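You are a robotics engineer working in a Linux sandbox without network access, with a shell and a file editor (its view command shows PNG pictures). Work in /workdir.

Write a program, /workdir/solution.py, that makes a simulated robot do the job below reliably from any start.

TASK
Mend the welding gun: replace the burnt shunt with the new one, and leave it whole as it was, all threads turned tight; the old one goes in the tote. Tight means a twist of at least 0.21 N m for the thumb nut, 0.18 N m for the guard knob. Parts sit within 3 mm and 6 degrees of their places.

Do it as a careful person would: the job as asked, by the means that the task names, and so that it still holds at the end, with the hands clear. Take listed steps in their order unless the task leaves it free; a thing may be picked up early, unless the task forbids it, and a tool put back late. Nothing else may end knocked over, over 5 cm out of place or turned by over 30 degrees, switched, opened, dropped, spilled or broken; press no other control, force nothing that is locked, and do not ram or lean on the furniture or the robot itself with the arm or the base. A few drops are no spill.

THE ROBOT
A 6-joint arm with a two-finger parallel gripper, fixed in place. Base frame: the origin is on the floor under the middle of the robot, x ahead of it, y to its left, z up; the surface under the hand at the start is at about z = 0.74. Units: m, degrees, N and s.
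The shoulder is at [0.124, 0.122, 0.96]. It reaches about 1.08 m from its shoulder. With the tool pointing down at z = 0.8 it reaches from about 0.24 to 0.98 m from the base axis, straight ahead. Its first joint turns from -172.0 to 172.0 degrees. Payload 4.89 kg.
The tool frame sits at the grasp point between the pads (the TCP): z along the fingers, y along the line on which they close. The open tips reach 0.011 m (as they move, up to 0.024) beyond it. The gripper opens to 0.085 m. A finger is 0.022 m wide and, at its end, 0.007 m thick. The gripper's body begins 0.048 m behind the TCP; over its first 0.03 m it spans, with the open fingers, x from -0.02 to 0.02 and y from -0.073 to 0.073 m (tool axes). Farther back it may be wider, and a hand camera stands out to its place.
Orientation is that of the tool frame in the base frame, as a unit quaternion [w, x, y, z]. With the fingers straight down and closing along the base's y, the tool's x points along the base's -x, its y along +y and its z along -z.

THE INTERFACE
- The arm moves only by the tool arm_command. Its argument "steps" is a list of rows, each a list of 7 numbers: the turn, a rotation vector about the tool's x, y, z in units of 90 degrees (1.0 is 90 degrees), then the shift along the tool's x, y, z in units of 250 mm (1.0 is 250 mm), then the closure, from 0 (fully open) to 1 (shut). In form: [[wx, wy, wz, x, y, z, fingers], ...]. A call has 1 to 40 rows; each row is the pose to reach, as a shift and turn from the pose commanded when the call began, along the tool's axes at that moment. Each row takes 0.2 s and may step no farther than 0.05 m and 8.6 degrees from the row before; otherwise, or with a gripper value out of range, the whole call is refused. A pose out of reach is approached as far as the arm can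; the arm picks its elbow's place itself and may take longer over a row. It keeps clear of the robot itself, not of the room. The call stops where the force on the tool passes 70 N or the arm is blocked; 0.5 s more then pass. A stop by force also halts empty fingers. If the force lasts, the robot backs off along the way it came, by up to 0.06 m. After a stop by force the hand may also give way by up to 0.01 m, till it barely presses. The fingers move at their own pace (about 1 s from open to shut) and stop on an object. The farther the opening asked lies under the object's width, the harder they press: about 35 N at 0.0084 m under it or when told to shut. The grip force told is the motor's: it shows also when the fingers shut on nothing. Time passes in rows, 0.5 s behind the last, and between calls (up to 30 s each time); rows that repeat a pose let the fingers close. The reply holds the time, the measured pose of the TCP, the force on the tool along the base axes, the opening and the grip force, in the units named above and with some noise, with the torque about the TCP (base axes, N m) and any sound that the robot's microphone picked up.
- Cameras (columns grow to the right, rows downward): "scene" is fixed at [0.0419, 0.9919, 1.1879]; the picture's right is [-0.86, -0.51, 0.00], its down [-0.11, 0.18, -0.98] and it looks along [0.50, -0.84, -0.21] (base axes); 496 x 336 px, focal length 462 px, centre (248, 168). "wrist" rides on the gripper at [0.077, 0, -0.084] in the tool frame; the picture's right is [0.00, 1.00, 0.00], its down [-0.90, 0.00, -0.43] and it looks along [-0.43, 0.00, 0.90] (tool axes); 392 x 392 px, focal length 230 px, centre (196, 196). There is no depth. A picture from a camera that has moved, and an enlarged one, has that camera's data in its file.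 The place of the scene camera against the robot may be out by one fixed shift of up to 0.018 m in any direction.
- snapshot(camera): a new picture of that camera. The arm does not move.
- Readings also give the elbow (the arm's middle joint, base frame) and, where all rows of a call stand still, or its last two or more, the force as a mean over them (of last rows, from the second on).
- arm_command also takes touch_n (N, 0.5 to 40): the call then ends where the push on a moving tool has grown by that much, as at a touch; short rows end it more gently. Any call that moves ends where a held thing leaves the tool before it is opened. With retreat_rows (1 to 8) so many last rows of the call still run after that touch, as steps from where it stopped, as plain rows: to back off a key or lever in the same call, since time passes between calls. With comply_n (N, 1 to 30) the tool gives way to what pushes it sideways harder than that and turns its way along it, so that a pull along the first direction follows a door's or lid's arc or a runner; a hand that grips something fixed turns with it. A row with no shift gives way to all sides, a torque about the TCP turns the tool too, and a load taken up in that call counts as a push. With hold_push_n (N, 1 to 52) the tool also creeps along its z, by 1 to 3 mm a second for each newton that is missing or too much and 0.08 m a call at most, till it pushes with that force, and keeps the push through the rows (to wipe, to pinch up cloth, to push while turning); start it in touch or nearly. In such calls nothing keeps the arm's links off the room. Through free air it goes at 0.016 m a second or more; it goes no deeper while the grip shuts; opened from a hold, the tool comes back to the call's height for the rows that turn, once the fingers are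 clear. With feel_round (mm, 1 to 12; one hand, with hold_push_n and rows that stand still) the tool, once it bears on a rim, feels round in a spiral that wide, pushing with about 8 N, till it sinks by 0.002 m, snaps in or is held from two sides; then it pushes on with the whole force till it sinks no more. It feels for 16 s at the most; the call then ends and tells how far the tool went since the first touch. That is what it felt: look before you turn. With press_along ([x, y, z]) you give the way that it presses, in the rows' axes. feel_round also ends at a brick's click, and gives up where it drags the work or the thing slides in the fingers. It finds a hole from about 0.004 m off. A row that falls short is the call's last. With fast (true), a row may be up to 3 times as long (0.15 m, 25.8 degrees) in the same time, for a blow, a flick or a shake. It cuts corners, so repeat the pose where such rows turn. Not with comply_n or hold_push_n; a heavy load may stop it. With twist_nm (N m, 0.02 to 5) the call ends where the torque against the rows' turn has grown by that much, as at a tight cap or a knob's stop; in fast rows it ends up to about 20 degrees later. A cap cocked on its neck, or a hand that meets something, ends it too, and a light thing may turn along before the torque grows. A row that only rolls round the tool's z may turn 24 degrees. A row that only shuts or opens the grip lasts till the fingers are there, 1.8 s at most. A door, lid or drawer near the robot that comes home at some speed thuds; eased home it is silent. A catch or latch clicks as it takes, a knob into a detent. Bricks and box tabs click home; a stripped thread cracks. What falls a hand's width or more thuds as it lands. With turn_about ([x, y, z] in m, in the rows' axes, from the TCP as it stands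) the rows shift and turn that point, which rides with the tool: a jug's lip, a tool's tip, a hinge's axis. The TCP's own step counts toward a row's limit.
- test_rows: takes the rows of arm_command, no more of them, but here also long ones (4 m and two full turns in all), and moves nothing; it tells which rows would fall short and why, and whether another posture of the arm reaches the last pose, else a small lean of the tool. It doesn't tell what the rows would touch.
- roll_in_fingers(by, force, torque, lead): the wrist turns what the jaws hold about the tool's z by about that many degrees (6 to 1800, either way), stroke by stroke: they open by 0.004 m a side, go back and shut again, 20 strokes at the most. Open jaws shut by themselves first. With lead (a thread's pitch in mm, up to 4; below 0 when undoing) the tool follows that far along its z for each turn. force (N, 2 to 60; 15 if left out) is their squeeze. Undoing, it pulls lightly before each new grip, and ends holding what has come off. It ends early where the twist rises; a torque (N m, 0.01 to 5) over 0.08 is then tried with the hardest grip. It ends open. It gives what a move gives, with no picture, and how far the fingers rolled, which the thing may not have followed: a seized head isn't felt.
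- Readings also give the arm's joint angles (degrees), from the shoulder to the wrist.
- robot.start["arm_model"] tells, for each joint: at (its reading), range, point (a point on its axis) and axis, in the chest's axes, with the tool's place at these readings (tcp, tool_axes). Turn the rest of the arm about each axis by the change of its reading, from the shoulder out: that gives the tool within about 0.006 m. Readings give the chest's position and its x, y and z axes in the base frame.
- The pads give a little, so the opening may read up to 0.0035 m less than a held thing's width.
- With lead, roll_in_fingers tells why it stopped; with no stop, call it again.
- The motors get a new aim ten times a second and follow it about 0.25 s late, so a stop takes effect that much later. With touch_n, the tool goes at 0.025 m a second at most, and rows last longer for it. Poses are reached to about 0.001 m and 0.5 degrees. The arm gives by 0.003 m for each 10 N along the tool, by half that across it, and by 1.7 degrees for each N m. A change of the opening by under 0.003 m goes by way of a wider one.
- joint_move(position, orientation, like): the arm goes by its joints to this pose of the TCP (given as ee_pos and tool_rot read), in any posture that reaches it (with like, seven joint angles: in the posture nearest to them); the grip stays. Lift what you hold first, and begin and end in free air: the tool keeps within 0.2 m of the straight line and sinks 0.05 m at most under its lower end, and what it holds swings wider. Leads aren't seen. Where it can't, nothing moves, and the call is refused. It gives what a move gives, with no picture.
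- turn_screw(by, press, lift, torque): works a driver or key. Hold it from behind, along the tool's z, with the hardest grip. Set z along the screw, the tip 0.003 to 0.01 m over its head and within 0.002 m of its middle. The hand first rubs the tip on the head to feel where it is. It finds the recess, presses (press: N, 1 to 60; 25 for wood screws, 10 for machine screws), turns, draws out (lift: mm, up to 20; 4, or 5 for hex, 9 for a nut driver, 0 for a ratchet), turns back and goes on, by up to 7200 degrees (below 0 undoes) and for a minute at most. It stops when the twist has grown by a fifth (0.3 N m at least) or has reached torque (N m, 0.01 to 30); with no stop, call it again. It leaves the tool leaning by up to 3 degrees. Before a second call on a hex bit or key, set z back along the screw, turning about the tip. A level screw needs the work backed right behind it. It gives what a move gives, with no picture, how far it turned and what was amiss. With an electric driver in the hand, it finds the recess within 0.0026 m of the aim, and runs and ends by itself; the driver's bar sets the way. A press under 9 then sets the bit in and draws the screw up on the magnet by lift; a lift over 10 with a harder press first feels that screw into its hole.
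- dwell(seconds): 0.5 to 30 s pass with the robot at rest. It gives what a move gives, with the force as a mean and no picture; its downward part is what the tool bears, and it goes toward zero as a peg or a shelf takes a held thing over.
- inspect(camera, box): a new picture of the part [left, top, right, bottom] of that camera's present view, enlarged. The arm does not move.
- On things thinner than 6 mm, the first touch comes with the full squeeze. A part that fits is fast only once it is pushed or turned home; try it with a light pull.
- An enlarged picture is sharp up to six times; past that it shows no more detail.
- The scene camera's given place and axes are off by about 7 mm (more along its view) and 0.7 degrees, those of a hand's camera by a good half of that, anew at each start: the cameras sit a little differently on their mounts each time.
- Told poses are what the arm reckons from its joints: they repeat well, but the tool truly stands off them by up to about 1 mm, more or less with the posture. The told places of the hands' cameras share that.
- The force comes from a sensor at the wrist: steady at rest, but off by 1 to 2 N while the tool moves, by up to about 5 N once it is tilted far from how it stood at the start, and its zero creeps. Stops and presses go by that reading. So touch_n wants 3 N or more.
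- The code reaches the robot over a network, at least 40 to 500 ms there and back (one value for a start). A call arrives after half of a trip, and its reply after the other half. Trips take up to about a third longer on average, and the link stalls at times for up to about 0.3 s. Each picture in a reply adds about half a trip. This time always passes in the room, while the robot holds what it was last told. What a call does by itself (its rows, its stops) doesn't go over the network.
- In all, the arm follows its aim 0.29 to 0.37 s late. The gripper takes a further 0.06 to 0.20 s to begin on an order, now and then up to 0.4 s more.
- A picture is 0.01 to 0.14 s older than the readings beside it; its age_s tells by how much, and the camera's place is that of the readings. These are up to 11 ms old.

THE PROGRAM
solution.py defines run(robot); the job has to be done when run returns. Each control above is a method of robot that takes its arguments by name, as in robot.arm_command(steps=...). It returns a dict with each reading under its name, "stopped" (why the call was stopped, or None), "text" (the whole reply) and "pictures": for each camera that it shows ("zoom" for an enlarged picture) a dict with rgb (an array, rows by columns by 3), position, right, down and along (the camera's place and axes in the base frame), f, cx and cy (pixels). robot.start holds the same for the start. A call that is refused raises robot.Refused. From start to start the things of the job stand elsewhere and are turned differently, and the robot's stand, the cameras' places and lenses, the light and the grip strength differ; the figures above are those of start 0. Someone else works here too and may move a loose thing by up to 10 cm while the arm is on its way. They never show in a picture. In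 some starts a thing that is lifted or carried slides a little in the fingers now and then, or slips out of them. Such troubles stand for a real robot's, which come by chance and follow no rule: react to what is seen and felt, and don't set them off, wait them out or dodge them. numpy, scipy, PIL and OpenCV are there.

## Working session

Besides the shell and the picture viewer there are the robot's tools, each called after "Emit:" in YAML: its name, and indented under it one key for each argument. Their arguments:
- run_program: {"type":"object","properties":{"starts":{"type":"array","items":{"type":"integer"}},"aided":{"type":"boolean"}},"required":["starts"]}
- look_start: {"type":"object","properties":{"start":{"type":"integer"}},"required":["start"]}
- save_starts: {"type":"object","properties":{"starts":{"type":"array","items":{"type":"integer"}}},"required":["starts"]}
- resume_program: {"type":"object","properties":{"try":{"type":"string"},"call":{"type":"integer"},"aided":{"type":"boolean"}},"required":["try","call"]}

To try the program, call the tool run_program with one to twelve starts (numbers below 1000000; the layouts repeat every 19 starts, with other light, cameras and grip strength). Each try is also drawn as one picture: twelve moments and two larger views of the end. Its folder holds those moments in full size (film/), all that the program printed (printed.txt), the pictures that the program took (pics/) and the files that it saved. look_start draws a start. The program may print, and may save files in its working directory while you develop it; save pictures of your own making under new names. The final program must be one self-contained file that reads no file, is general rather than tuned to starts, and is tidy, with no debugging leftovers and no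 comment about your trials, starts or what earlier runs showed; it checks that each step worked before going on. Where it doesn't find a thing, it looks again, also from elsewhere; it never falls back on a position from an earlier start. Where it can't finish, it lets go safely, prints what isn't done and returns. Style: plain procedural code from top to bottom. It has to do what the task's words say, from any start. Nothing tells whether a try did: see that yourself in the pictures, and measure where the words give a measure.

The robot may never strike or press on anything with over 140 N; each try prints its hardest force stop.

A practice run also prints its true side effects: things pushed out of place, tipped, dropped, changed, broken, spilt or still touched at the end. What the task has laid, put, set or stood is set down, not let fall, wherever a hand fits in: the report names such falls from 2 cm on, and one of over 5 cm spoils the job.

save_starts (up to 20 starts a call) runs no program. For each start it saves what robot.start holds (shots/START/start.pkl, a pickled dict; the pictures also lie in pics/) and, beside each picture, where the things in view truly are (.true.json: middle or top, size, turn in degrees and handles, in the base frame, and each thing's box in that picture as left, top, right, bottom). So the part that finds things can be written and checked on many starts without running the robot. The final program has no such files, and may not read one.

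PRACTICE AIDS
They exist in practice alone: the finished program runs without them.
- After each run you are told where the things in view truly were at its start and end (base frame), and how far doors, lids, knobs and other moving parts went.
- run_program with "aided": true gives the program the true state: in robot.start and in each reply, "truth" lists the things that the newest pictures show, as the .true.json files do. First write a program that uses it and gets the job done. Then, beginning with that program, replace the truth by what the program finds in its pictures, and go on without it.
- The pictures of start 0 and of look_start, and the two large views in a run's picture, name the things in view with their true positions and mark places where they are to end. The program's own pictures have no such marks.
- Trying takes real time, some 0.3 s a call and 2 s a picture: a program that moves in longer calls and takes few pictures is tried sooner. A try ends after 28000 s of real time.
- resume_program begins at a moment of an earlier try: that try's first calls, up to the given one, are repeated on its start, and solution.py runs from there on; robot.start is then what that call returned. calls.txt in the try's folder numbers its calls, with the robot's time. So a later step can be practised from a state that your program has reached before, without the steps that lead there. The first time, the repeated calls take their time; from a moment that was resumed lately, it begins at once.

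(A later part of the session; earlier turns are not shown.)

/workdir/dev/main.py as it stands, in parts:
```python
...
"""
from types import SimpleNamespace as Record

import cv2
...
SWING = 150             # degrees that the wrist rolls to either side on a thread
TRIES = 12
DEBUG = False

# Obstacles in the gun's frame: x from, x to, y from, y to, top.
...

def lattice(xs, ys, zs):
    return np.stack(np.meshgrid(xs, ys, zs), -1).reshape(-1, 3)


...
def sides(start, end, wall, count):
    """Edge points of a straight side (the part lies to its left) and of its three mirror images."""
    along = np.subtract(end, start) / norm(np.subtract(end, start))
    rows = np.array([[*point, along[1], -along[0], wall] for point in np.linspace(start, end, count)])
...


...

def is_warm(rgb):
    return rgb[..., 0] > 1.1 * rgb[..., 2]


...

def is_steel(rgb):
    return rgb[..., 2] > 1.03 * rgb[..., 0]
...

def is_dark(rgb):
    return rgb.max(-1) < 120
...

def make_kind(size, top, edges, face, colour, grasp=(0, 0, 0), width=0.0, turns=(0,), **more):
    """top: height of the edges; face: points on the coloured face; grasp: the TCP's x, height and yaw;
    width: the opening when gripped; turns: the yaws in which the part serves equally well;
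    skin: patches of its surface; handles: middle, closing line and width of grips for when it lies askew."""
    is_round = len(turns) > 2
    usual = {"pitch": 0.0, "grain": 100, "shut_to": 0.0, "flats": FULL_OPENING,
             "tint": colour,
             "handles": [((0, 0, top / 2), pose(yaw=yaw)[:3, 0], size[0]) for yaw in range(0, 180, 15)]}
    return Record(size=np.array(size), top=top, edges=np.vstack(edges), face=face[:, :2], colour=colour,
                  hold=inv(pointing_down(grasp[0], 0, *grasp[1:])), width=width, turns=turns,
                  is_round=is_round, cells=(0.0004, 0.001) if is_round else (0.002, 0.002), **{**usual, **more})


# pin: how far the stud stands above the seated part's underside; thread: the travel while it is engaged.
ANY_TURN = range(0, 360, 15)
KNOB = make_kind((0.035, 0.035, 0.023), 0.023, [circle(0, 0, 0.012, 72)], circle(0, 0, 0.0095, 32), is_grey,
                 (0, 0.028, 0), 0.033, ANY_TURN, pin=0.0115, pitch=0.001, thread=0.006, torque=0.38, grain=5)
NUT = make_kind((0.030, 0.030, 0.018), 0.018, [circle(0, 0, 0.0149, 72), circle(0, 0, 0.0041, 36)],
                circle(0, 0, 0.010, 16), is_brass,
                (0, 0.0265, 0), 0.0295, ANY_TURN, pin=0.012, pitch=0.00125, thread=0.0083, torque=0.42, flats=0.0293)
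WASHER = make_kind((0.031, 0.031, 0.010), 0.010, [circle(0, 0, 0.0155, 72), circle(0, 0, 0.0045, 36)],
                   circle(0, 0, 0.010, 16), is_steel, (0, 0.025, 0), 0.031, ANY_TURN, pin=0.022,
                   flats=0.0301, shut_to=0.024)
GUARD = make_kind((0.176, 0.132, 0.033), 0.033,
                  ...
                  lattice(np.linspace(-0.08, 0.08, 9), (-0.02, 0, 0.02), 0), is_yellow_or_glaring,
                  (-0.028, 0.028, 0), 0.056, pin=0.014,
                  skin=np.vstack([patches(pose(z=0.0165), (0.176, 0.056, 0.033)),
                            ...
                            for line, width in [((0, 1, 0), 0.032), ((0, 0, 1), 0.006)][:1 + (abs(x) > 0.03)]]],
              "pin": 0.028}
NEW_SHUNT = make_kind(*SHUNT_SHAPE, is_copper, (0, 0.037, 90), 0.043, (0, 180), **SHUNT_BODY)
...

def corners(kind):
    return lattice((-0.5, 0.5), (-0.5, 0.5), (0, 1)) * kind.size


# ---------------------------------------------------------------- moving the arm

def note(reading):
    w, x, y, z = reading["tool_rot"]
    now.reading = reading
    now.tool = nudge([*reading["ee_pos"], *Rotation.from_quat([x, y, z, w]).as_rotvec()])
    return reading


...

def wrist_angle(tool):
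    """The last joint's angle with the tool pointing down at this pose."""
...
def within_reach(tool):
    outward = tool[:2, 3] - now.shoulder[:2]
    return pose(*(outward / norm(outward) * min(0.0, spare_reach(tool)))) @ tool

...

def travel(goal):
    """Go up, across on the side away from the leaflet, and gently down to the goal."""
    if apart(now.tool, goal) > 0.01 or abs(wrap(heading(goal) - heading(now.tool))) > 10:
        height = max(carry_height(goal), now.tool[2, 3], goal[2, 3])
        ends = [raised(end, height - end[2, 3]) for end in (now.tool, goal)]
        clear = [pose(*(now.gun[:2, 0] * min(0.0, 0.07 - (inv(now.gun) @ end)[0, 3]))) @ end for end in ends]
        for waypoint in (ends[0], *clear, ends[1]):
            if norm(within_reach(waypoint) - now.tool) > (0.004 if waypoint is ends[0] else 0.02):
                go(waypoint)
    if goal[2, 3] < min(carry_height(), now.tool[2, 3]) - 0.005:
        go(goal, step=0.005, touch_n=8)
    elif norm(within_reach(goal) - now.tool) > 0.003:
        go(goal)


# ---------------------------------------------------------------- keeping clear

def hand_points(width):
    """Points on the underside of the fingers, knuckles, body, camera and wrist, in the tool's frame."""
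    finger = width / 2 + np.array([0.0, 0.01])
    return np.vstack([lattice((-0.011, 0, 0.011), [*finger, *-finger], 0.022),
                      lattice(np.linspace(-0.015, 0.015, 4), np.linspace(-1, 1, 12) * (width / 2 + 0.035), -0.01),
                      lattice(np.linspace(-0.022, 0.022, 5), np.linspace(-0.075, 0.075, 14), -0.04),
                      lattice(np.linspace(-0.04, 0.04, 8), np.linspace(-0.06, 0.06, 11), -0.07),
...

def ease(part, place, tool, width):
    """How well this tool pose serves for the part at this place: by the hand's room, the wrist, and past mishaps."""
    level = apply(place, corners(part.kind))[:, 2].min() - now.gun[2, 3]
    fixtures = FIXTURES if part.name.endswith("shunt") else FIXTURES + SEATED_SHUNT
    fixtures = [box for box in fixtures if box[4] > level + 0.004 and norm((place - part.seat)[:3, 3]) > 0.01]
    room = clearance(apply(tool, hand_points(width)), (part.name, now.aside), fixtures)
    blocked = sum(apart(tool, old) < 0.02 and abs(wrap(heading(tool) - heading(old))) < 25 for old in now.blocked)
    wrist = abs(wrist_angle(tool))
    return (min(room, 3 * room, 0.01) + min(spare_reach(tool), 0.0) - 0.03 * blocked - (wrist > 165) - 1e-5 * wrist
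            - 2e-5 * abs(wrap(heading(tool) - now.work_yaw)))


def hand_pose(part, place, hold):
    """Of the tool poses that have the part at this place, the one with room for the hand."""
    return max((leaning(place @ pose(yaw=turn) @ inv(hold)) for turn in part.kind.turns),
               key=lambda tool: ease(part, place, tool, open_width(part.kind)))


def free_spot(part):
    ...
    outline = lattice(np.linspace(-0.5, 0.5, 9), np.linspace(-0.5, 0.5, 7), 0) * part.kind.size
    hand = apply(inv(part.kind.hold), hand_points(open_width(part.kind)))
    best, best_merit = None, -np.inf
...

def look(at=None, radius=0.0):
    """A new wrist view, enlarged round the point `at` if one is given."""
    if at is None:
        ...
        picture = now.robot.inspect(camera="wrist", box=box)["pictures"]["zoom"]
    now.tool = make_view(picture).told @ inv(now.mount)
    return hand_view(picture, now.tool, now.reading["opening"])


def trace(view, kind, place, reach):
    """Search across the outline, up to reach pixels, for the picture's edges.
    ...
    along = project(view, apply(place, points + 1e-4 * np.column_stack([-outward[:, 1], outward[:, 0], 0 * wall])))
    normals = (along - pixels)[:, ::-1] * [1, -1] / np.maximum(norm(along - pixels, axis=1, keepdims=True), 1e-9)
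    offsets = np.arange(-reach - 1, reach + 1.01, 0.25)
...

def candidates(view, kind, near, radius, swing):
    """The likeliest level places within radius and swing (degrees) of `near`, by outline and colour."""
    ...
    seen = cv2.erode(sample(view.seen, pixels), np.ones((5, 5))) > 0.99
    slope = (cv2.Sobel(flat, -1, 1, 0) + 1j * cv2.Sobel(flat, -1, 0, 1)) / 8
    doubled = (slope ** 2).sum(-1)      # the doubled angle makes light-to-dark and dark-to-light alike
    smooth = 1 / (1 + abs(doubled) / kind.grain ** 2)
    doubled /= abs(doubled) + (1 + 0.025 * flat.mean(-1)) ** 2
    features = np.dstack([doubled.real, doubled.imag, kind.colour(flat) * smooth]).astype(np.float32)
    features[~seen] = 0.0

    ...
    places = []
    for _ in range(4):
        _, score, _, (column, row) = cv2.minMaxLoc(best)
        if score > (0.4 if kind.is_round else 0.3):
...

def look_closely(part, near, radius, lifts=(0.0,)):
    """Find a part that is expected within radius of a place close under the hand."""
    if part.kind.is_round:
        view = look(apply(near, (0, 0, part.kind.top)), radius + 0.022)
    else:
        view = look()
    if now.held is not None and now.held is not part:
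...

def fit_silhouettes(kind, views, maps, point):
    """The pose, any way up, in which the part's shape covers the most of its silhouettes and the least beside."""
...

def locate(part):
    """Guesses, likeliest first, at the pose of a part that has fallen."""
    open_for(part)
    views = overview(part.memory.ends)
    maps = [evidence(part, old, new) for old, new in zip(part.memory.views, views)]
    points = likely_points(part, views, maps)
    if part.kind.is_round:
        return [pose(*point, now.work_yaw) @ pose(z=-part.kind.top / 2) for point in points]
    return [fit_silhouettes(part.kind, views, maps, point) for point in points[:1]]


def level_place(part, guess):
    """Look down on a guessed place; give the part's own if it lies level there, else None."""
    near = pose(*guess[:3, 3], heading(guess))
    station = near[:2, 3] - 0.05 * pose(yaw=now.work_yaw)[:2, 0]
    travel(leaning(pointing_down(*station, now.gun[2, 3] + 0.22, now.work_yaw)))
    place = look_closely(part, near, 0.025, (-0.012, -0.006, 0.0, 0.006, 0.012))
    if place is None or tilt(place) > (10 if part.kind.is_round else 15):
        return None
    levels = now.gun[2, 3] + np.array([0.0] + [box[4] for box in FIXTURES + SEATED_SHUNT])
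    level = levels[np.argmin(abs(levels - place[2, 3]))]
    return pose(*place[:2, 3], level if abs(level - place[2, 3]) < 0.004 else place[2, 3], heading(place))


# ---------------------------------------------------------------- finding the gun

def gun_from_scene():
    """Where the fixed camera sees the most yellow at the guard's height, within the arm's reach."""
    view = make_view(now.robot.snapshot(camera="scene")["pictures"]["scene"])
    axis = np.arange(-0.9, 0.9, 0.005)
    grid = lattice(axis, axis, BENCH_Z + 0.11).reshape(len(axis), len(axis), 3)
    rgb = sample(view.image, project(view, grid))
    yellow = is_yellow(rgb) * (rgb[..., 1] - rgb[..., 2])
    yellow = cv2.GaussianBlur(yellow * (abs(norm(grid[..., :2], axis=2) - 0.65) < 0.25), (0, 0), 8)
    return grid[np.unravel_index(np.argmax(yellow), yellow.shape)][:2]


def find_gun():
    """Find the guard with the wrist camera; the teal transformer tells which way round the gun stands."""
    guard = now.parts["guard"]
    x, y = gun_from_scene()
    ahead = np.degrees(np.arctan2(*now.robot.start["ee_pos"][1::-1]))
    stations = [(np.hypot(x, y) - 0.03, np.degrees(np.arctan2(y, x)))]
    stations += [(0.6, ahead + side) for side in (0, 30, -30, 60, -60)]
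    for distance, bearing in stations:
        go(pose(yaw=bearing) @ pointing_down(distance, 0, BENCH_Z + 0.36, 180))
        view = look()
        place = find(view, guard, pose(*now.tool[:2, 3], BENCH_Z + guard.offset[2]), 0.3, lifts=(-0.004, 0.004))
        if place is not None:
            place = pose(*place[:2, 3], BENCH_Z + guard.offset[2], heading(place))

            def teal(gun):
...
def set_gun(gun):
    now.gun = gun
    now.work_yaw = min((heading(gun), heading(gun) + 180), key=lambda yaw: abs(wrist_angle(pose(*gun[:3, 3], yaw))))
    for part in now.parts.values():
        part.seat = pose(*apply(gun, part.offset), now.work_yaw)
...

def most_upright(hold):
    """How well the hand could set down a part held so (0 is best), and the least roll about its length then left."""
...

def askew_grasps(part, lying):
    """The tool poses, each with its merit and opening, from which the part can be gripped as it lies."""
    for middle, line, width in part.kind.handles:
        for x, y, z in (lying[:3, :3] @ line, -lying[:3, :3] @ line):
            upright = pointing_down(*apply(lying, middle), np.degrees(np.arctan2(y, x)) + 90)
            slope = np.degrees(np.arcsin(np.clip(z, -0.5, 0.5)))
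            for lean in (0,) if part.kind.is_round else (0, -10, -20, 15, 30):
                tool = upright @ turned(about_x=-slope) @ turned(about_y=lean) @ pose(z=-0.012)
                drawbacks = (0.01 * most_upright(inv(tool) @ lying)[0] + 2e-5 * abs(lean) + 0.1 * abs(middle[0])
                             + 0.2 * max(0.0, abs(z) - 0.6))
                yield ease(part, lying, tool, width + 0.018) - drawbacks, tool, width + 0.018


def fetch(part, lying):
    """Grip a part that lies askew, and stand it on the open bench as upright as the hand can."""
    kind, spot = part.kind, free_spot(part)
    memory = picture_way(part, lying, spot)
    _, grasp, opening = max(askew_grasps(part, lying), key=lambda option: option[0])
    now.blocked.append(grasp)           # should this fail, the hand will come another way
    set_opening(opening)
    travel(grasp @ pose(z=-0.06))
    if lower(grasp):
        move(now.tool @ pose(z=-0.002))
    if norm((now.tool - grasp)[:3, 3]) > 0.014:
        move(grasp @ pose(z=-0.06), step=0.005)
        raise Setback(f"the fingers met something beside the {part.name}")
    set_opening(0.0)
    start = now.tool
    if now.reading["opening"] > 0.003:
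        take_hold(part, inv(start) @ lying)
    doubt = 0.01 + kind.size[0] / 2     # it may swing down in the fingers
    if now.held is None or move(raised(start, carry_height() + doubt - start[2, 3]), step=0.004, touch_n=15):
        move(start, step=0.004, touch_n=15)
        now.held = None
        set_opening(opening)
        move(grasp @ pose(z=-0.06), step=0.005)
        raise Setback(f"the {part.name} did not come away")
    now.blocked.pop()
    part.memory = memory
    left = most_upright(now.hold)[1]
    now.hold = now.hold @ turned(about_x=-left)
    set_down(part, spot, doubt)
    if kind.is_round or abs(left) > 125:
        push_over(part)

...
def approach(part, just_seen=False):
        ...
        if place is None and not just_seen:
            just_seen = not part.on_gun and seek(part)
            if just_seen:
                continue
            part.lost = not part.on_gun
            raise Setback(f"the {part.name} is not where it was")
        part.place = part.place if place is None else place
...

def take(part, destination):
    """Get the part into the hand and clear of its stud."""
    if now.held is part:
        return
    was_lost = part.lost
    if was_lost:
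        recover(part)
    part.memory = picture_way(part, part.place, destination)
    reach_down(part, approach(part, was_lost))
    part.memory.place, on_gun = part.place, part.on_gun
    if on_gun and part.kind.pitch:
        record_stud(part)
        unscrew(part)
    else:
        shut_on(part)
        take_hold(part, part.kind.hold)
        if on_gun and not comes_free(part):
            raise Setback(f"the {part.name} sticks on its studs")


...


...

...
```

```bash
cd /workdir/dev; cat > e1.py <<'EOF'
from ed import Ed
e = Ed()
e.rep("TRIES = 12\nDEBUG = False\n", "TRIES = 12\n")
e.rep("from types import SimpleNamespace as Record\n", "from itertools import product\nfrom types import SimpleNamespace as Record\n")
e.rep('''def lattice(xs, ys, zs):
    return np.stack(np.meshgrid(xs, ys, zs), -1).reshape(-1, 3)
''', '''def unit(vectors):
    return vectors / np.maximum(norm(vectors, axis=-1, keepdims=True), 1e-12)


def lattice(xs, ys, zs):
    return np.stack(np.meshgrid(xs, ys, zs), -1).reshape(-1, 3)


def first(places):
    return next((place for place in places if place is not None), None)
''')
e.rep("along = np.subtract(end, start) / norm(np.subtract(end, start))", "along = unit(np.subtract(end, start))")
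e.rep('''def is_warm(rgb):''', '''def drums(*rows):
    """The body of a round part, from rows of radius, bottom and top; the first is the one to grip."""
    radius, bottom, top = rows[0]
    rims = [(x, y, z) for size, *ends in rows for x, y in circle(0, 0, size, 12)[:, :2] for z in ends]
    across = [((0, 0, (bottom + top) / 2), pose(yaw=yaw)[:3, 0], 2 * radius) for yaw in range(0, 180, 15)]
    return {"drums": rows, "skin": np.array(rims), "handles": [*across, ((0, 0, top / 2), (0, 0, 1), top)]}


def is_warm(rgb):''')
e.rep('''def is_steel(rgb):''', '''def is_brass_or_shaded(rgb):
    return (rgb[..., :2].min(-1) > 0.97 * rgb[..., 2]) & (rgb[..., 1] > 0.7 * rgb[..., 0])


def is_steel(rgb):''')
e.rep('''def is_dark(rgb):''', '''def is_black(rgb):
    return is_grey(rgb) & (rgb.max(-1) < 130)


def is_dark(rgb):''')
e.func("make_kind", '''
def make_kind(size, top, edges, face, colour, grasp=(0, 0, 0), width=0.0, turns=(0,), **more):
    """Describe one kind of part.

    top: height of the edges; face: points on the face that has the colour; grasp: the TCP's x, height and yaw;
    width: the opening when gripped; turns: the yaws in which the part serves equally well.
    For when it lies askew: skin: its surface; tint: its colour from any side; handles: middle, closing line
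    and width of each way to grip it.
    """
    is_round = len(turns) > 2
    usual = {"pitch": 0.0, "grain": 100, "shut_to": 0.0, "flats": FULL_OPENING, "tint": colour, "weight": 0.0,
             "two_faced": False, "cells": (0.0004, 0.001) if is_round else (0.002, 0.002)}
    return Record(size=np.array(size), top=top, edges=np.vstack(edges), face=face[:, :2], colour=colour,
                  hold=inv(pointing_down(grasp[0], 0, *grasp[1:])), width=width, turns=turns, is_round=is_round,
                  **{**usual, **more})
''')
e.rep("thread=0.006, torque=0.38, grain=5)", "thread=0.006, torque=0.38, grain=5,\n                 tint=is_black, **drums((0.015, 0.009, 0.023), (0.008, 0.0, 0.009)))")
e.rep('''                circle(0, 0, 0.010, 16), is_brass,
                (0, 0.0265, 0), 0.0295, ANY_TURN, pin=0.012, pitch=0.00125, thread=0.0083, torque=0.42, flats=0.0293)''',
'''                circle(0, 0, 0.010, 16), is_brass, (0, 0.0265, 0), 0.0295, ANY_TURN,
                pin=0.012, pitch=0.00125, thread=0.0083, torque=0.42, flats=0.0293,
                tint=is_brass_or_shaded, two_faced=True, **drums((0.0147, 0.0, 0.018)))''')
e.rep("flats=0.0301, shut_to=0.024)", "flats=0.0301, shut_to=0.024, two_faced=True, **drums((0.0155, 0.0, 0.010)))")
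e.rep("(-0.028, 0.028, 0), 0.056, pin=0.014,", "(-0.028, 0.028, 0), 0.056, pin=0.014, weight=0.7,")
e.rep('"pin": 0.028}', '"pin": 0.028, "weight": 4.4}')
e.rep('''def corners(kind):
    return lattice((-0.5, 0.5), (-0.5, 0.5), (0, 1)) * kind.size
''', '''def corners(kind):
    return lattice((-0.5, 0.5), (-0.5, 0.5), (0, 1)) * kind.size


def middle_of(kind, place):
    return apply(place, (0, 0, kind.size[2] / 2))


def level_at(kind, middle, yaw):
    """The level place of a part that has its middle here."""
    return pose(*middle, yaw) @ pose(z=-kind.size[2] / 2)
''')
e.func("wrist_angle", '''
def wrist_axes(tool):
    """Where the wrist's last two axes meet, the direction of the link that ends there, and that of the elbow's axis."""
    middle = apply(tool, (0, 0, -0.242))
    x, y = middle[:2] - now.shoulder[:2]
    bearing = np.arctan2(y, x) - np.arcsin(0.134 / max(np.hypot(x, y), 0.2))
    across = np.array([-np.sin(bearing), np.cos(bearing), 0.0])
    return middle, unit(np.cross(tool[:3, 2], across)), across


def wrist_angle(tool):
    """The last joint's angle with the tool at this pose."""
    x, y, _ = wrist_axes(tool)[1] @ tool[:3, :3]
    return np.degrees(np.arctan2(y, -x))
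''')
e.rep('''    outward = tool[:2, 3] - now.shoulder[:2]
    return pose(*(outward / norm(outward) * min(0.0, spare_reach(tool)))) @ tool''',
'''    return pose(*unit(tool[:2, 3] - now.shoulder[:2]) * min(0.0, spare_reach(tool))) @ tool''')
e.func("travel", '''
def travel(goal):
    """Go up, across on the side away from the leaflet with the hand about upright, and gently down to the goal."""
    if apart(now.tool, goal) > 0.01 or abs(wrap(heading(goal) - heading(now.tool))) > 10:
        height = max(carry_height(goal), now.tool[2, 3], goal[2, 3])
        ends = [raised(end, height - end[2, 3]) for end in (now.tool, goal)]
        upright = [end if tilt(end) < 31 else pointing_down(*end[:3, 3], heading(end)) for end in ends]
        clear = [pose(*(now.gun[:2, 0] * min(0.0, 0.07 - (inv(now.gun) @ end)[0, 3]))) @ end for end in upright]
        for waypoint in (ends[0], upright[0], *clear, upright[1], ends[1]):
            if norm(within_reach(waypoint) - now.tool) > (0.004 if waypoint is ends[0] else 0.02):
                go(waypoint)
    if goal[2, 3] < min(carry_height(), now.tool[2, 3]) - 0.005:
        go(goal, step=0.005, touch_n=8)
    elif norm(within_reach(goal) - now.tool) > 0.003:
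        go(goal)


def stand_over(point, height):
    """Take the hand to this height above the bench, as nearly over the point as the leaflet allows."""
    x, y, _ = apply(inv(now.gun), point)
    x = min(x, 0.07) if height < 0.31 and abs(y) < 0.42 else x
    travel(leaning(pointing_down(*apply(now.gun, (x, y, height)), now.work_yaw)))
''')
e.func("hand_points", '''
def finger_tips(width):
    faces = width / 2 + np.array([0.0, 0.01])
    return lattice((-0.011, 0, 0.011), [*faces, *-faces], 0.022)


def hand_body(width):
    """Points on the underside of the knuckles, body, camera and flange, in the tool's frame."""
    return np.vstack([lattice(np.linspace(-0.015, 0.015, 4), np.linspace(-1, 1, 12) * (width / 2 + 0.035), -0.01),
                      lattice(np.linspace(-0.022, 0.022, 5), np.linspace(-0.075, 0.075, 14), -0.04),
                      lattice(np.linspace(-0.04, 0.04, 8), np.linspace(-0.06, 0.06, 11), -0.07),
                      lattice(np.linspace(0.05, 0.11, 6), np.linspace(-0.03, 0.03, 6), -0.06),
                      lattice((-0.05, 0.05), (-0.05, 0, 0.05), (-0.1, -0.15, -0.2, -0.25))])
''')
e.func("ease", '''
def ease(part, place, tool, width):
    """How well this tool pose serves for the part at this place: by the hand's room, the arm, and past mishaps."""
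    level = apply(place, part.kind.skin[:, :3])[:, 2].min()
    fixtures = FIXTURES if part.name.endswith("shunt") else FIXTURES + SEATED_SHUNT
    at_seat = norm((place - part.seat)[:3, 3]) < 0.01
    fixtures = [box for box in fixtures if now.gun[2, 3] + box[4] > level + 0.004 and not at_seat]
    middle, link, across = wrist_axes(tool)
    housings = middle - [0 * link, 0.1 * link, 0.1 * link + 0.134 * across] - [0, 0, 0.06]
    body = np.vstack([apply(tool, hand_body(width)), housings])
    room = min(clearance(np.vstack([body, apply(tool, finger_tips(width))]), (part.name, now.aside), fixtures),
               body[:, 2].min() - level)
    reach = min(spare_reach(tool), 0.1 * (norm(middle[:2] - now.shoulder[:2]) - 0.36), 0.0)
    blocked = sum(apart(tool, old) < 0.02 and abs(wrap(heading(tool) - heading(old))) < 25 for old in now.blocked)
    wrist = abs(wrist_angle(tool))
    return (min(room, 3 * room, 0.01) + reach - 0.03 * blocked - (wrist > 165) - 1e-5 * wrist
            - 2e-5 * abs(wrap(heading(tool) - now.work_yaw)))
''')
e.func("hand_pose", '''
def hand_pose(part, place, hold, turns=None):
    """Of the tool poses that have the part at this place, the one with room for the hand."""
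    return max((leaning(place @ pose(yaw=turn) @ inv(hold)) for turn in turns or part.kind.turns),
               key=lambda tool: ease(part, place, tool, open_width(part.kind)))
''')
e.rep("hand = apply(inv(part.kind.hold), hand_points(open_width(part.kind)))",
      "width = open_width(part.kind)\n    hand = apply(inv(part.kind.hold), np.vstack([finger_tips(width), hand_body(width)]))")
e.rep("normals = (along - pixels)[:, ::-1] * [1, -1] / np.maximum(norm(along - pixels, axis=1, keepdims=True), 1e-9)",
      "normals = unit(along - pixels)[:, ::-1] * [1, -1]")
e.rep("    for _ in range(4):\n        _, score,", "    for _ in range(8 if kind.is_round and radius > 0.1 else 4):\n        _, score,")
e.func("find", '''
def is_another(part, place):
    """Whether another small part is known to be at this place."""
    gaps = [middle_of(part.kind, place) - middle_of(other.kind, other.place) for other in now.parts.values()
            if part.kind.is_round and other.kind.is_round and other is not part]
    return any(norm(gap[:2]) < 0.02 and abs(gap[2]) < 0.009 for gap in gaps)


def find(view, part, near, radius, swing=90, lifts=(0.0,)):
    """The part's place in this view, or None. With several lifts to try, its height and tilt are measured too.

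    The less sure its whereabouts are, the better the picture has to fit.
    """
    kind = part.kind
    found = [candidate for lift in lifts for candidate in candidates(view, kind, raised(near, lift), radius, swing)]
    best, best_merit = None, np.interp(radius, (0.012, 0.2), (1.1 if part.on_gun else 1.2, 1.5))
    if part.lost and now.held is not part:
        best_merit = 1.5
    for score, guess in sorted(found, key=lambda candidate: -candidate[0])[:6]:
        place, support, in_view = refine(view, kind, guess, len(lifts) > 1)
        if in_view < (0.55 if kind.is_round else 0.4) or part.lost and is_another(part, place):
            continue
        if min(1.0, score / in_view) + support > best_merit:
            best, best_merit = place, min(1.0, score / in_view) + support
    return best
''')
e.func("level_place", "")
e.func("seek", '''
def level_place(part, guess):
    """Look down on a guessed place; give the part's own if it lies about level there, else None."""
    kind, bench = part.kind, now.gun[2, 3]
    stand_over(apply(pose(*guess[:3, 3], now.work_yaw), (-0.05, 0, 0)), 0.22)
    place = look_closely(part, guess, 0.025, (-0.012, -0.006, 0.0, 0.006, 0.012))
    if place is None or tilt(place) > (10 if kind.is_round else 15) or place[2, 3] < bench - 0.005:
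        return None
    if tilt(place) > 6 and not kind.is_round:
        return place
    levels = bench + np.array([0.0] + [box[4] for box in FIXTURES + SEATED_SHUNT])
    level = levels[np.argmin(abs(levels - place[2, 3]))]
    return pose(*place[:2, 3], level if abs(level - place[2, 3]) < 0.004 else place[2, 3], heading(place))


def distinct(guesses, known=()):
    """The guesses that repeat neither an earlier nor a known one."""
    kept = []
    for guess in guesses:
        if all(norm((guess - other)[:3, 3]) > 0.012 for other in (*known, *kept)):
            kept.append(guess)
    return kept


def seek(part):
    """Look for a thing that stands level: from above where it was last seen, then from higher up and round about."""
    kind, last, checked = part.kind, part.place, []
    near = pose(*last[:2, 3], now.gun[2, 3], heading(last))
    for dx, dy, height in [(0, 0, 0.21), (0, 0, 0.32), (-0.12, 0.15, 0.3), (-0.12, -0.15, 0.3),
                           (0.1, -0.2, 0.32), (0.1, 0.2, 0.32), (-0.2, 0, 0.3)]:
        stand_over(near[:3, 3] + now.gun[:3, :2] @ (dx, dy), height)
        view = look()
        if kind.is_round:               # too small to be told from afar, so the likeliest spots get a close look
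            found = [one for level in distinct([near, last]) for one in candidates(view, kind, level, 1.2 * height, 0)]
            guesses = [guess for _, guess in sorted(found, key=lambda one: -one[0]) if not is_another(part, guess)]
            guesses = distinct(guesses, checked)[:3]
            checked += guesses
            place = first(level_place(part, guess) for guess in guesses)
        else:
            place = find(view, part, near, 1.2 * height)
        if place is not None:
            part.place, part.lost = place, False
            return True
    return False
''')
e.rep('''    now.tool = make_view(picture).told @ inv(now.mount)
    return hand_view(picture, now.tool, now.reading["opening"])''', '''    now.tool = make_view(picture).told @ inv(now.mount)
    view = hand_view(picture, now.tool, now.reading["opening"])
    if now.held not in (None, wanted):
        hide(view, apply(now.tool @ now.hold, corners(now.held.kind)))
    return view''')
e.rep('''def look(at=None, radius=0.0):
    """A new wrist view, enlarged round the point `at` if one is given."""''', '''def look(wanted=None, at=None, radius=0.0):
    """A new wrist view, enlarged round the point `at` if one is given; a held part is masked unless it is wanted."""''')
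e.rep("if now.held not in (None, wanted):", "if now.held is not None and now.held is not wanted:")
e.func("look_closely", '''
def look_closely(part, near, radius, lifts=(0.0,)):
    """Find a part that is expected within radius of a place close under the hand."""
    top = apply(near, (0, 0, part.kind.top)) if part.kind.is_round else None
    return find(look(part, top, radius + 0.022), part, near, radius, 20, lifts)
''')
e.func("fit_silhouettes", '''
def best_pose(kind, merit, bounds):
    """Search the bounds on a part's middle and its three angles; give the greatest merit and the pose that has it."""
    def cost(values):
        return -merit(values[:3].T, Rotation.from_euler("xyz", values[3:].T, degrees=True).as_matrix())

    best = min((differential_evolution(cost, bounds, popsize=30, maxiter=150, tol=0.001, seed=seed, polish=False,
                                       vectorized=True, updating="deferred") for seed in range(6)),
               key=lambda result: result.fun)
    turn = Rotation.from_euler("xyz", best.x[3:], degrees=True).as_rotvec()
    return -best.fun, nudge([*best.x[:3], *turn]) @ pose(z=-kind.size[2] / 2)


def fit_silhouettes(kind, views, maps, point):
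    """The pose, any way up, in which a big part's shape covers the most of its silhouettes and the least beside."""
    fields = []
    for view, shown in zip(views, maps):
        mask = cv2.morphologyEx(np.uint8(shown > 0.4), cv2.MORPH_OPEN, np.ones((2, 2)), anchor=(0, 0))
        outside = cv2.distanceTransform(1 - mask, cv2.DIST_L2, 3)
        fields.append(view.seen * (1.7 / (outside + 1) - 0.7))

    def merit(middles, turns):
        points = middles[:, None] + (kind.skin[:, :3] - [0, 0, kind.size[2] / 2]) @ turns.transpose(0, 2, 1)
        covered = 0.0
        for view, field in zip(views, fields):
            areas = abs(unit(view.camera[:3, 3] - point) @ turns @ kind.skin[:, 3:].T)
            covered += (areas * sample(field, project(view, points))).sum(1)
        return covered - np.clip(now.gun[2, 3] - points[..., 2].min(1), 0, None)

    heights = now.gun[2, 3] + np.array([0.01, 0.16])
    bounds = [*np.add.outer(point[:2], (-0.07, 0.07)), heights, (-180, 180), (-60, 60), (-20, 200)]
    return best_pose(kind, merit, bounds)[1]


def drum_outlines(kind, view, middles, axes):
    """For many poses of a round part: the pixels along each drum's near rim, its sides and its far rim."""
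    angles = np.radians([*np.linspace(90, 450, 25), 90, 90, *np.linspace(90, -90, 13), -90, -90, -90])[:, None]
    depths = np.array([*[1] * 25, 1 / 3, -1 / 3, *[-1] * 13, -1 / 3, 1 / 3, 1])[:, None]
    middles, axes = middles[:, None], axes[:, None]
    sight = view.camera[:3, 3] - middles
    side = unit(np.cross(axes, sight))
    ring = np.cos(angles) * np.cross(side, axes) + np.sin(angles) * side
    depths = depths * np.sign((sight * axes).sum(-1, keepdims=True))
    return [project(view, middles + radius * ring + (bottom + top - kind.top + (top - bottom) * depths) / 2 * axes)
            for radius, bottom, top in kind.drums]


def fit_drums(kind, views, point):
    """The merit and the pose, any way up, in which a round part best follows the edges and colours of close views."""
    fields = []
    for view in views:
        millimetre = pixels_per_metre(view, pose(*point)) / 1000
        image = cv2.GaussianBlur(view.image, (0, 0), 0.25 * millimetre)
        edges = edge_field(image, (6 + 0.08 * image.mean(-1)) / millimetre)[0]
        field = np.dstack([edges.real, edges.imag, kind.tint(image)]) * view.seen[..., None]
        fields.append(cv2.GaussianBlur(field.astype(np.float32), (0, 0), 0.4 * millimetre))

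    def merit(middles, turns):
        support = length = colour = 0.0
        for view, field in zip(views, fields):
            lines = drum_outlines(kind, view, middles, turns[:, :, 2])
            centre = (lines[0].min(1, keepdims=True) + lines[0].max(1, keepdims=True)) / 2
            inside = np.hstack([centre + share * (lines[0] - centre) for share in (0.5, 0.85)])
            colour += sample(field, inside)[..., 2].mean(1) / len(views)
            for line in lines:
                steps = np.diff(line, axis=1) @ [1, 1j]
                edges = sample(field, (line[:, 1:] + line[:, :-1]) / 2) @ [1, -1j, 0]
                support -= (edges * steps ** 2 / (abs(steps) + 1e-9)).real.sum(1)
                length += abs(steps).sum(1)
        return support / length + 0.6 * colour

    heights = np.maximum(point[2] + np.array([-0.02, 0.02]), now.gun[2, 3] + kind.top / 2 + np.array([-0.002, 0.012]))
    bounds = [*np.add.outer(point[:2], (-0.022, 0.022)), heights, (0, 90 if kind.two_faced else 180), (0, 0),
              (-230, 230)]
    return best_pose(kind, merit, bounds)


def examine(part, guess):
    """Look closely at a guessed place from three sides; give the merit and the pose of the round part's best fit."""
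    point, views = middle_of(part.kind, guess), []
    for aside in (-0.11, 0.0, 0.11):
        stand_over(apply(pose(*point, now.work_yaw), (-0.05, aside, 0)), 0.22)
        views.append(look(part, point, 0.045))
    return fit_drums(part.kind, views, point)
''')
e.rep('''def candidates(view''', '''def edge_field(image, faint):
    """The edges' directions at full length where they are not faint, and their squared strength.

    The angles are doubled, which makes light-to-dark and dark-to-light alike.
    """
    doubled = (((cv2.Sobel(image, -1, 1, 0) + 1j * cv2.Sobel(image, -1, 0, 1)) / 8) ** 2).sum(-1)
    return doubled / (abs(doubled) + faint ** 2), abs(doubled)


def candidates(view''')
e.rep('''    slope = (cv2.Sobel(flat, -1, 1, 0) + 1j * cv2.Sobel(flat, -1, 0, 1)) / 8
    doubled = (slope ** 2).sum(-1)      # the doubled angle makes light-to-dark and dark-to-light alike
    smooth = 1 / (1 + abs(doubled) / kind.grain ** 2)
    doubled /= abs(doubled) + (1 + 0.025 * flat.mean(-1)) ** 2
    features = np.dstack([doubled.real, doubled.imag, kind.colour(flat) * smooth]).astype(np.float32)
''', '''    edges, strength = edge_field(flat, 1 + 0.025 * flat.mean(-1))
    even_colour = kind.colour(flat) / (1 + strength / kind.grain ** 2)
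    features = np.dstack([edges.real, edges.imag, even_colour]).astype(np.float32)
''')
e.func("locate", '''
def locate(part):
    """The pose, any way up, of a part that has gone astray; None if it is not found."""
    kind = part.kind
    open_for(part)
    views = overview(part.memory.ends)
    maps = [evidence(part, old, new) for old, new in zip(part.memory.views, views)]
    points = likely_points(part, views, maps)
    if points and not kind.is_round:
        lying = fit_silhouettes(kind, views, maps, points[0])
        return first([level_place(part, level_at(kind, middle_of(kind, lying), heading(lying))), lying])
    guesses = distinct([*(level_at(kind, point, now.work_yaw) for point in points), part.place, part.memory.place])
    guesses = [pose(*guess[:3, 3], heading(guess)) for guess in guesses]
    place = first(level_place(part, guess) for guess in guesses)
    if place is None and kind.is_round:
        fits = [fit for fit in (examine(part, guess) for guess in guesses) if not is_another(part, fit[1])]
        return max([(0.95, None), *fits], key=lambda fit: fit[0])[1]
    return place
''')
e.rep("""    now.work_yaw = min((heading(gun), heading(gun) + 180), key=lambda yaw: abs(wrist_angle(pose(*gun[:3, 3], yaw))))""",
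"""    now.work_yaw = min((heading(gun), heading(gun) + 180),
                       key=lambda yaw: abs(wrist_angle(pointing_down(*gun[:3, 3], yaw))))""")

e.func("most_upright", '''
STANCES = np.array([pointing_down(0, 0, 0, 0) @ turned(about_x=slope) @ turned(about_y=lean)
                    for slope, lean in product(range(-24, 25, 8), range(-60, 61, 4))])


def most_upright(kind, hold, width):
    """The hand's best stance for setting down a part that is held askew.

    Gives how awkward it is (in degrees), and the hold on a level place just under part and fingers.
    """
    ups = STANCES[:, 2, :3]
    tips, body, foot = ((points @ ups.T).min(0) for points in
                        (finger_tips(width), hand_body(width), apply(hold, kind.skin[:, :3])))
    upright = abs(ups @ hold[:3, 2]) if kind.two_faced else ups @ hold[:3, 2]
    left, lean = np.degrees(np.arccos(np.clip([upright, -ups[:, 2]], -1, 1)))
    awkward = (np.maximum(left, 10) + 0.25 * lean + 1000 * np.maximum(foot - tips, 0)
               + 360 * (body < np.minimum(tips, foot) + 0.006))
    best = np.argmin(awkward)
    held = STANCES[best] @ hold
    under = pose(*middle_of(kind, held)[:2], min(tips[best], foot[best]), heading(held))
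    return awkward[best], inv(STANCES[best]) @ under
''')
e.func("askew_grasps", '''
def askew_grasps(part, lying):
    """The ways to grip the part as it lies: merit, tool pose, the pose to come from, and the opening."""
    kind = part.kind
    floor = apply(lying, kind.skin[:, :3])[:, 2].min()
    for (middle, line, width), side in product(kind.handles, (1, -1)):
        x, y, rise = side * lying[:3, :3] @ line
        straight = (pointing_down(*apply(lying, middle), np.degrees(np.arctan2(y, x)) + 90)
                    @ turned(about_x=-np.degrees(np.arcsin(np.clip(rise, -0.5, 0.5)))))
        for lean, shift in product((-28, -14, 0, 15, 30, 45, 60), (-0.007, 0.0, 0.007)):
            tool = straight @ turned(about_y=lean) @ pose(shift, 0, -0.012)
            tool = raised(tool, max(0.0, floor + 0.003 - apply(tool, finger_tips(width))[:, 2].min()))
            hold = inv(tool) @ lying
            x, y, z = apply(hold, kind.skin[:, :3]).T
            palm = (z + 0.03 + 0.5 * np.clip(abs(x) - 0.02, 0, 0.06)).min()
            fingers = np.max([abs(x) - 0.016, width / 2 + 0.005 - abs(y), z - 0.022], axis=0).min()
            beside, _, beyond = apply(hold, middle)
            drawbacks = (1e-4 * most_upright(kind, hold, width)[0] + 2e-5 * abs(lean) - 3 * min(palm, fingers, 0.0)
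                         + 0.3 * abs(beside) + max(0.0, beyond - 0.015) + 0.023 * kind.weight * abs(middle[0])
                         + 0.2 * max(0.0, abs(rise) - 0.6))
            above = pose(*-0.06 * straight[:3, 2]) @ tool
            yield ease(part, lying, tool, width + 0.018) - drawbacks, tool, above, width + 0.018
''')
e.func("fetch", '''
def fetch(part, lying):
    """Grip a part that lies askew and set it on the open bench as upright as the hand can; tell whether it came."""
    kind, spot = part.kind, free_spot(part)
    memory = picture_way(part, lying, spot)
    _, grasp, above, opening = max(askew_grasps(part, lying), key=lambda option: option[0])
    now.blocked.append(grasp)           # should this fail, the hand will come another way
    set_opening(opening)
    travel(above)
    if lower(grasp):
        move(pose(*0.002 * unit((above - grasp)[:3, 3])) @ now.tool)
    start = now.tool
    if norm((start - grasp)[:3, 3]) < 0.014:
        set_opening(0.0)
    if 0.003 < now.reading["opening"] < opening - 0.005:
        take_hold(part, inv(start) @ lying)
        span = norm(apply(now.hold, kind.skin[:, :3]), axis=1).max()        # it may swing down this far
        if not move(raised(start, now.gun[2, 3] + CARRY_HEIGHT + span - start[2, 3]), step=0.004, touch_n=15):
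            now.blocked.pop()
            part.memory, now.hold = memory, most_upright(kind, now.hold, now.grip)[1]
            set_down(part, spot, span / 2, ANY_TURN)
            return True
        move(start, step=0.004, touch_n=15)
        now.held = None
    set_opening(opening)
    move(above, step=0.005)
    return False
''')
e.func("push_over", "")
e.func("recover", '''
def is_on_stud(part, place):
    return apart(place, part.seat) < 0.004 and tilt(place) < 10 and -0.004 < (place - part.seat)[2, 3] < part.kind.pin


def is_at_hand(part, place):
    """Whether the part stands level here, with room for the usual grasp."""
    kind = part.kind
    if place[2, 2] < 0.99999 or not kind.is_round and place[2, 3] > now.gun[2, 3] + 0.006:
        return False
    return ease(part, place, hand_pose(part, place, kind.hold), open_width(kind)) > -0.008


def recover(part):
    """Find a part that has gone astray, and see to it that it stands level where the hand can take it."""
    for _ in range(4):
        lying = locate(part)
        part.on_gun = lying is not None and lying[2, 2] > 0 and is_on_stud(part, lying)
        if part.on_gun or lying is not None and is_at_hand(part, lying):
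            part.place, part.lost = pose(*lying[:3, 3], heading(lying)), False
            return
        if lying is None or not fetch(part, lying):
            if seek(part):
                return
            break
    raise Setback(f"the {part.name} is not found standing level")
''')
e.rep('''            just_seen = not part.on_gun and seek(part)
            if just_seen:
                continue
            part.lost = not part.on_gun
            raise Setback(f"the {part.name} is not where it was")''', '''            part.lost = True
            just_seen = not part.on_gun and seek(part)
            if just_seen:
                continue
            now.blocked.append(hover)
            raise Setback(f"the {part.name} is not where it was")''')
e.func("take", '''
def take(part, destination):
    """Get the part into the hand and clear of its stud."""
    if now.held is part:
        return
    was_lost = part.lost
    if was_lost:
        recover(part)
    part.memory = picture_way(part, part.place, destination)
    grasp = approach(part, was_lost)
    part.memory.place, on_gun = part.place, part.on_gun
    part.lost = not on_gun              # a grasp that fails may upset a loose part
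    reach_down(part, grasp)
    if on_gun and part.kind.pitch:
        record_stud(part)
        unscrew(part)
    else:
        shut_on(part)
        part.lost = False
        take_hold(part, part.kind.hold)
        if on_gun and not comes_free(part):
            raise Setback(f"the {part.name} sticks on its studs")
''')
e.rep('''def set_down(part, place, doubt=0.0):''', '''def set_down(part, place, doubt=0.0, turns=None):''')
e.rep("goal = hand_pose(part, place, now.hold)\n    sag", "goal = hand_pose(part, place, now.hold, turns)\n    sag")
e.func("check_seat", '''
def is_seated(part, place):
    return place is not None and norm((place - part.seat)[:3, 3]) < 0.003 and tilt(place) < 5


def check_seat(part):
    """Look whether the part sits where it belongs; if it does not seem to, look once more from higher up."""
    kind = part.kind
    go(raised(now.tool, hover_height(kind)))
    travel(raised(hand_pose(part, part.seat, kind.hold), hover_height(kind)))
    part.place = part.seat
    if not (is_seated(part, look_closely(part, part.seat, 0.006, (0.0, 0.003)))
            or is_seated(part, level_place(part, part.seat))):
        part.lost = True
        raise Setback(f"the {part.name} is not seen on its seat")
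''')
e.rep("    if not part.on_gun:\n        take(part, part.seat)", "    if part.lost or not part.on_gun:\n        take(part, part.seat)")
e.save()
EOF
python e1.py && python -c "import main" && awk 'length>120{print FILENAME": "FNR": "length}' main.py; python -m pyflakes main.py 2>/dev/null; python -c "import scipy; print(scipy.__version__)"; wc -l main.py
```

```text
1.16.1
1463 main.py
```

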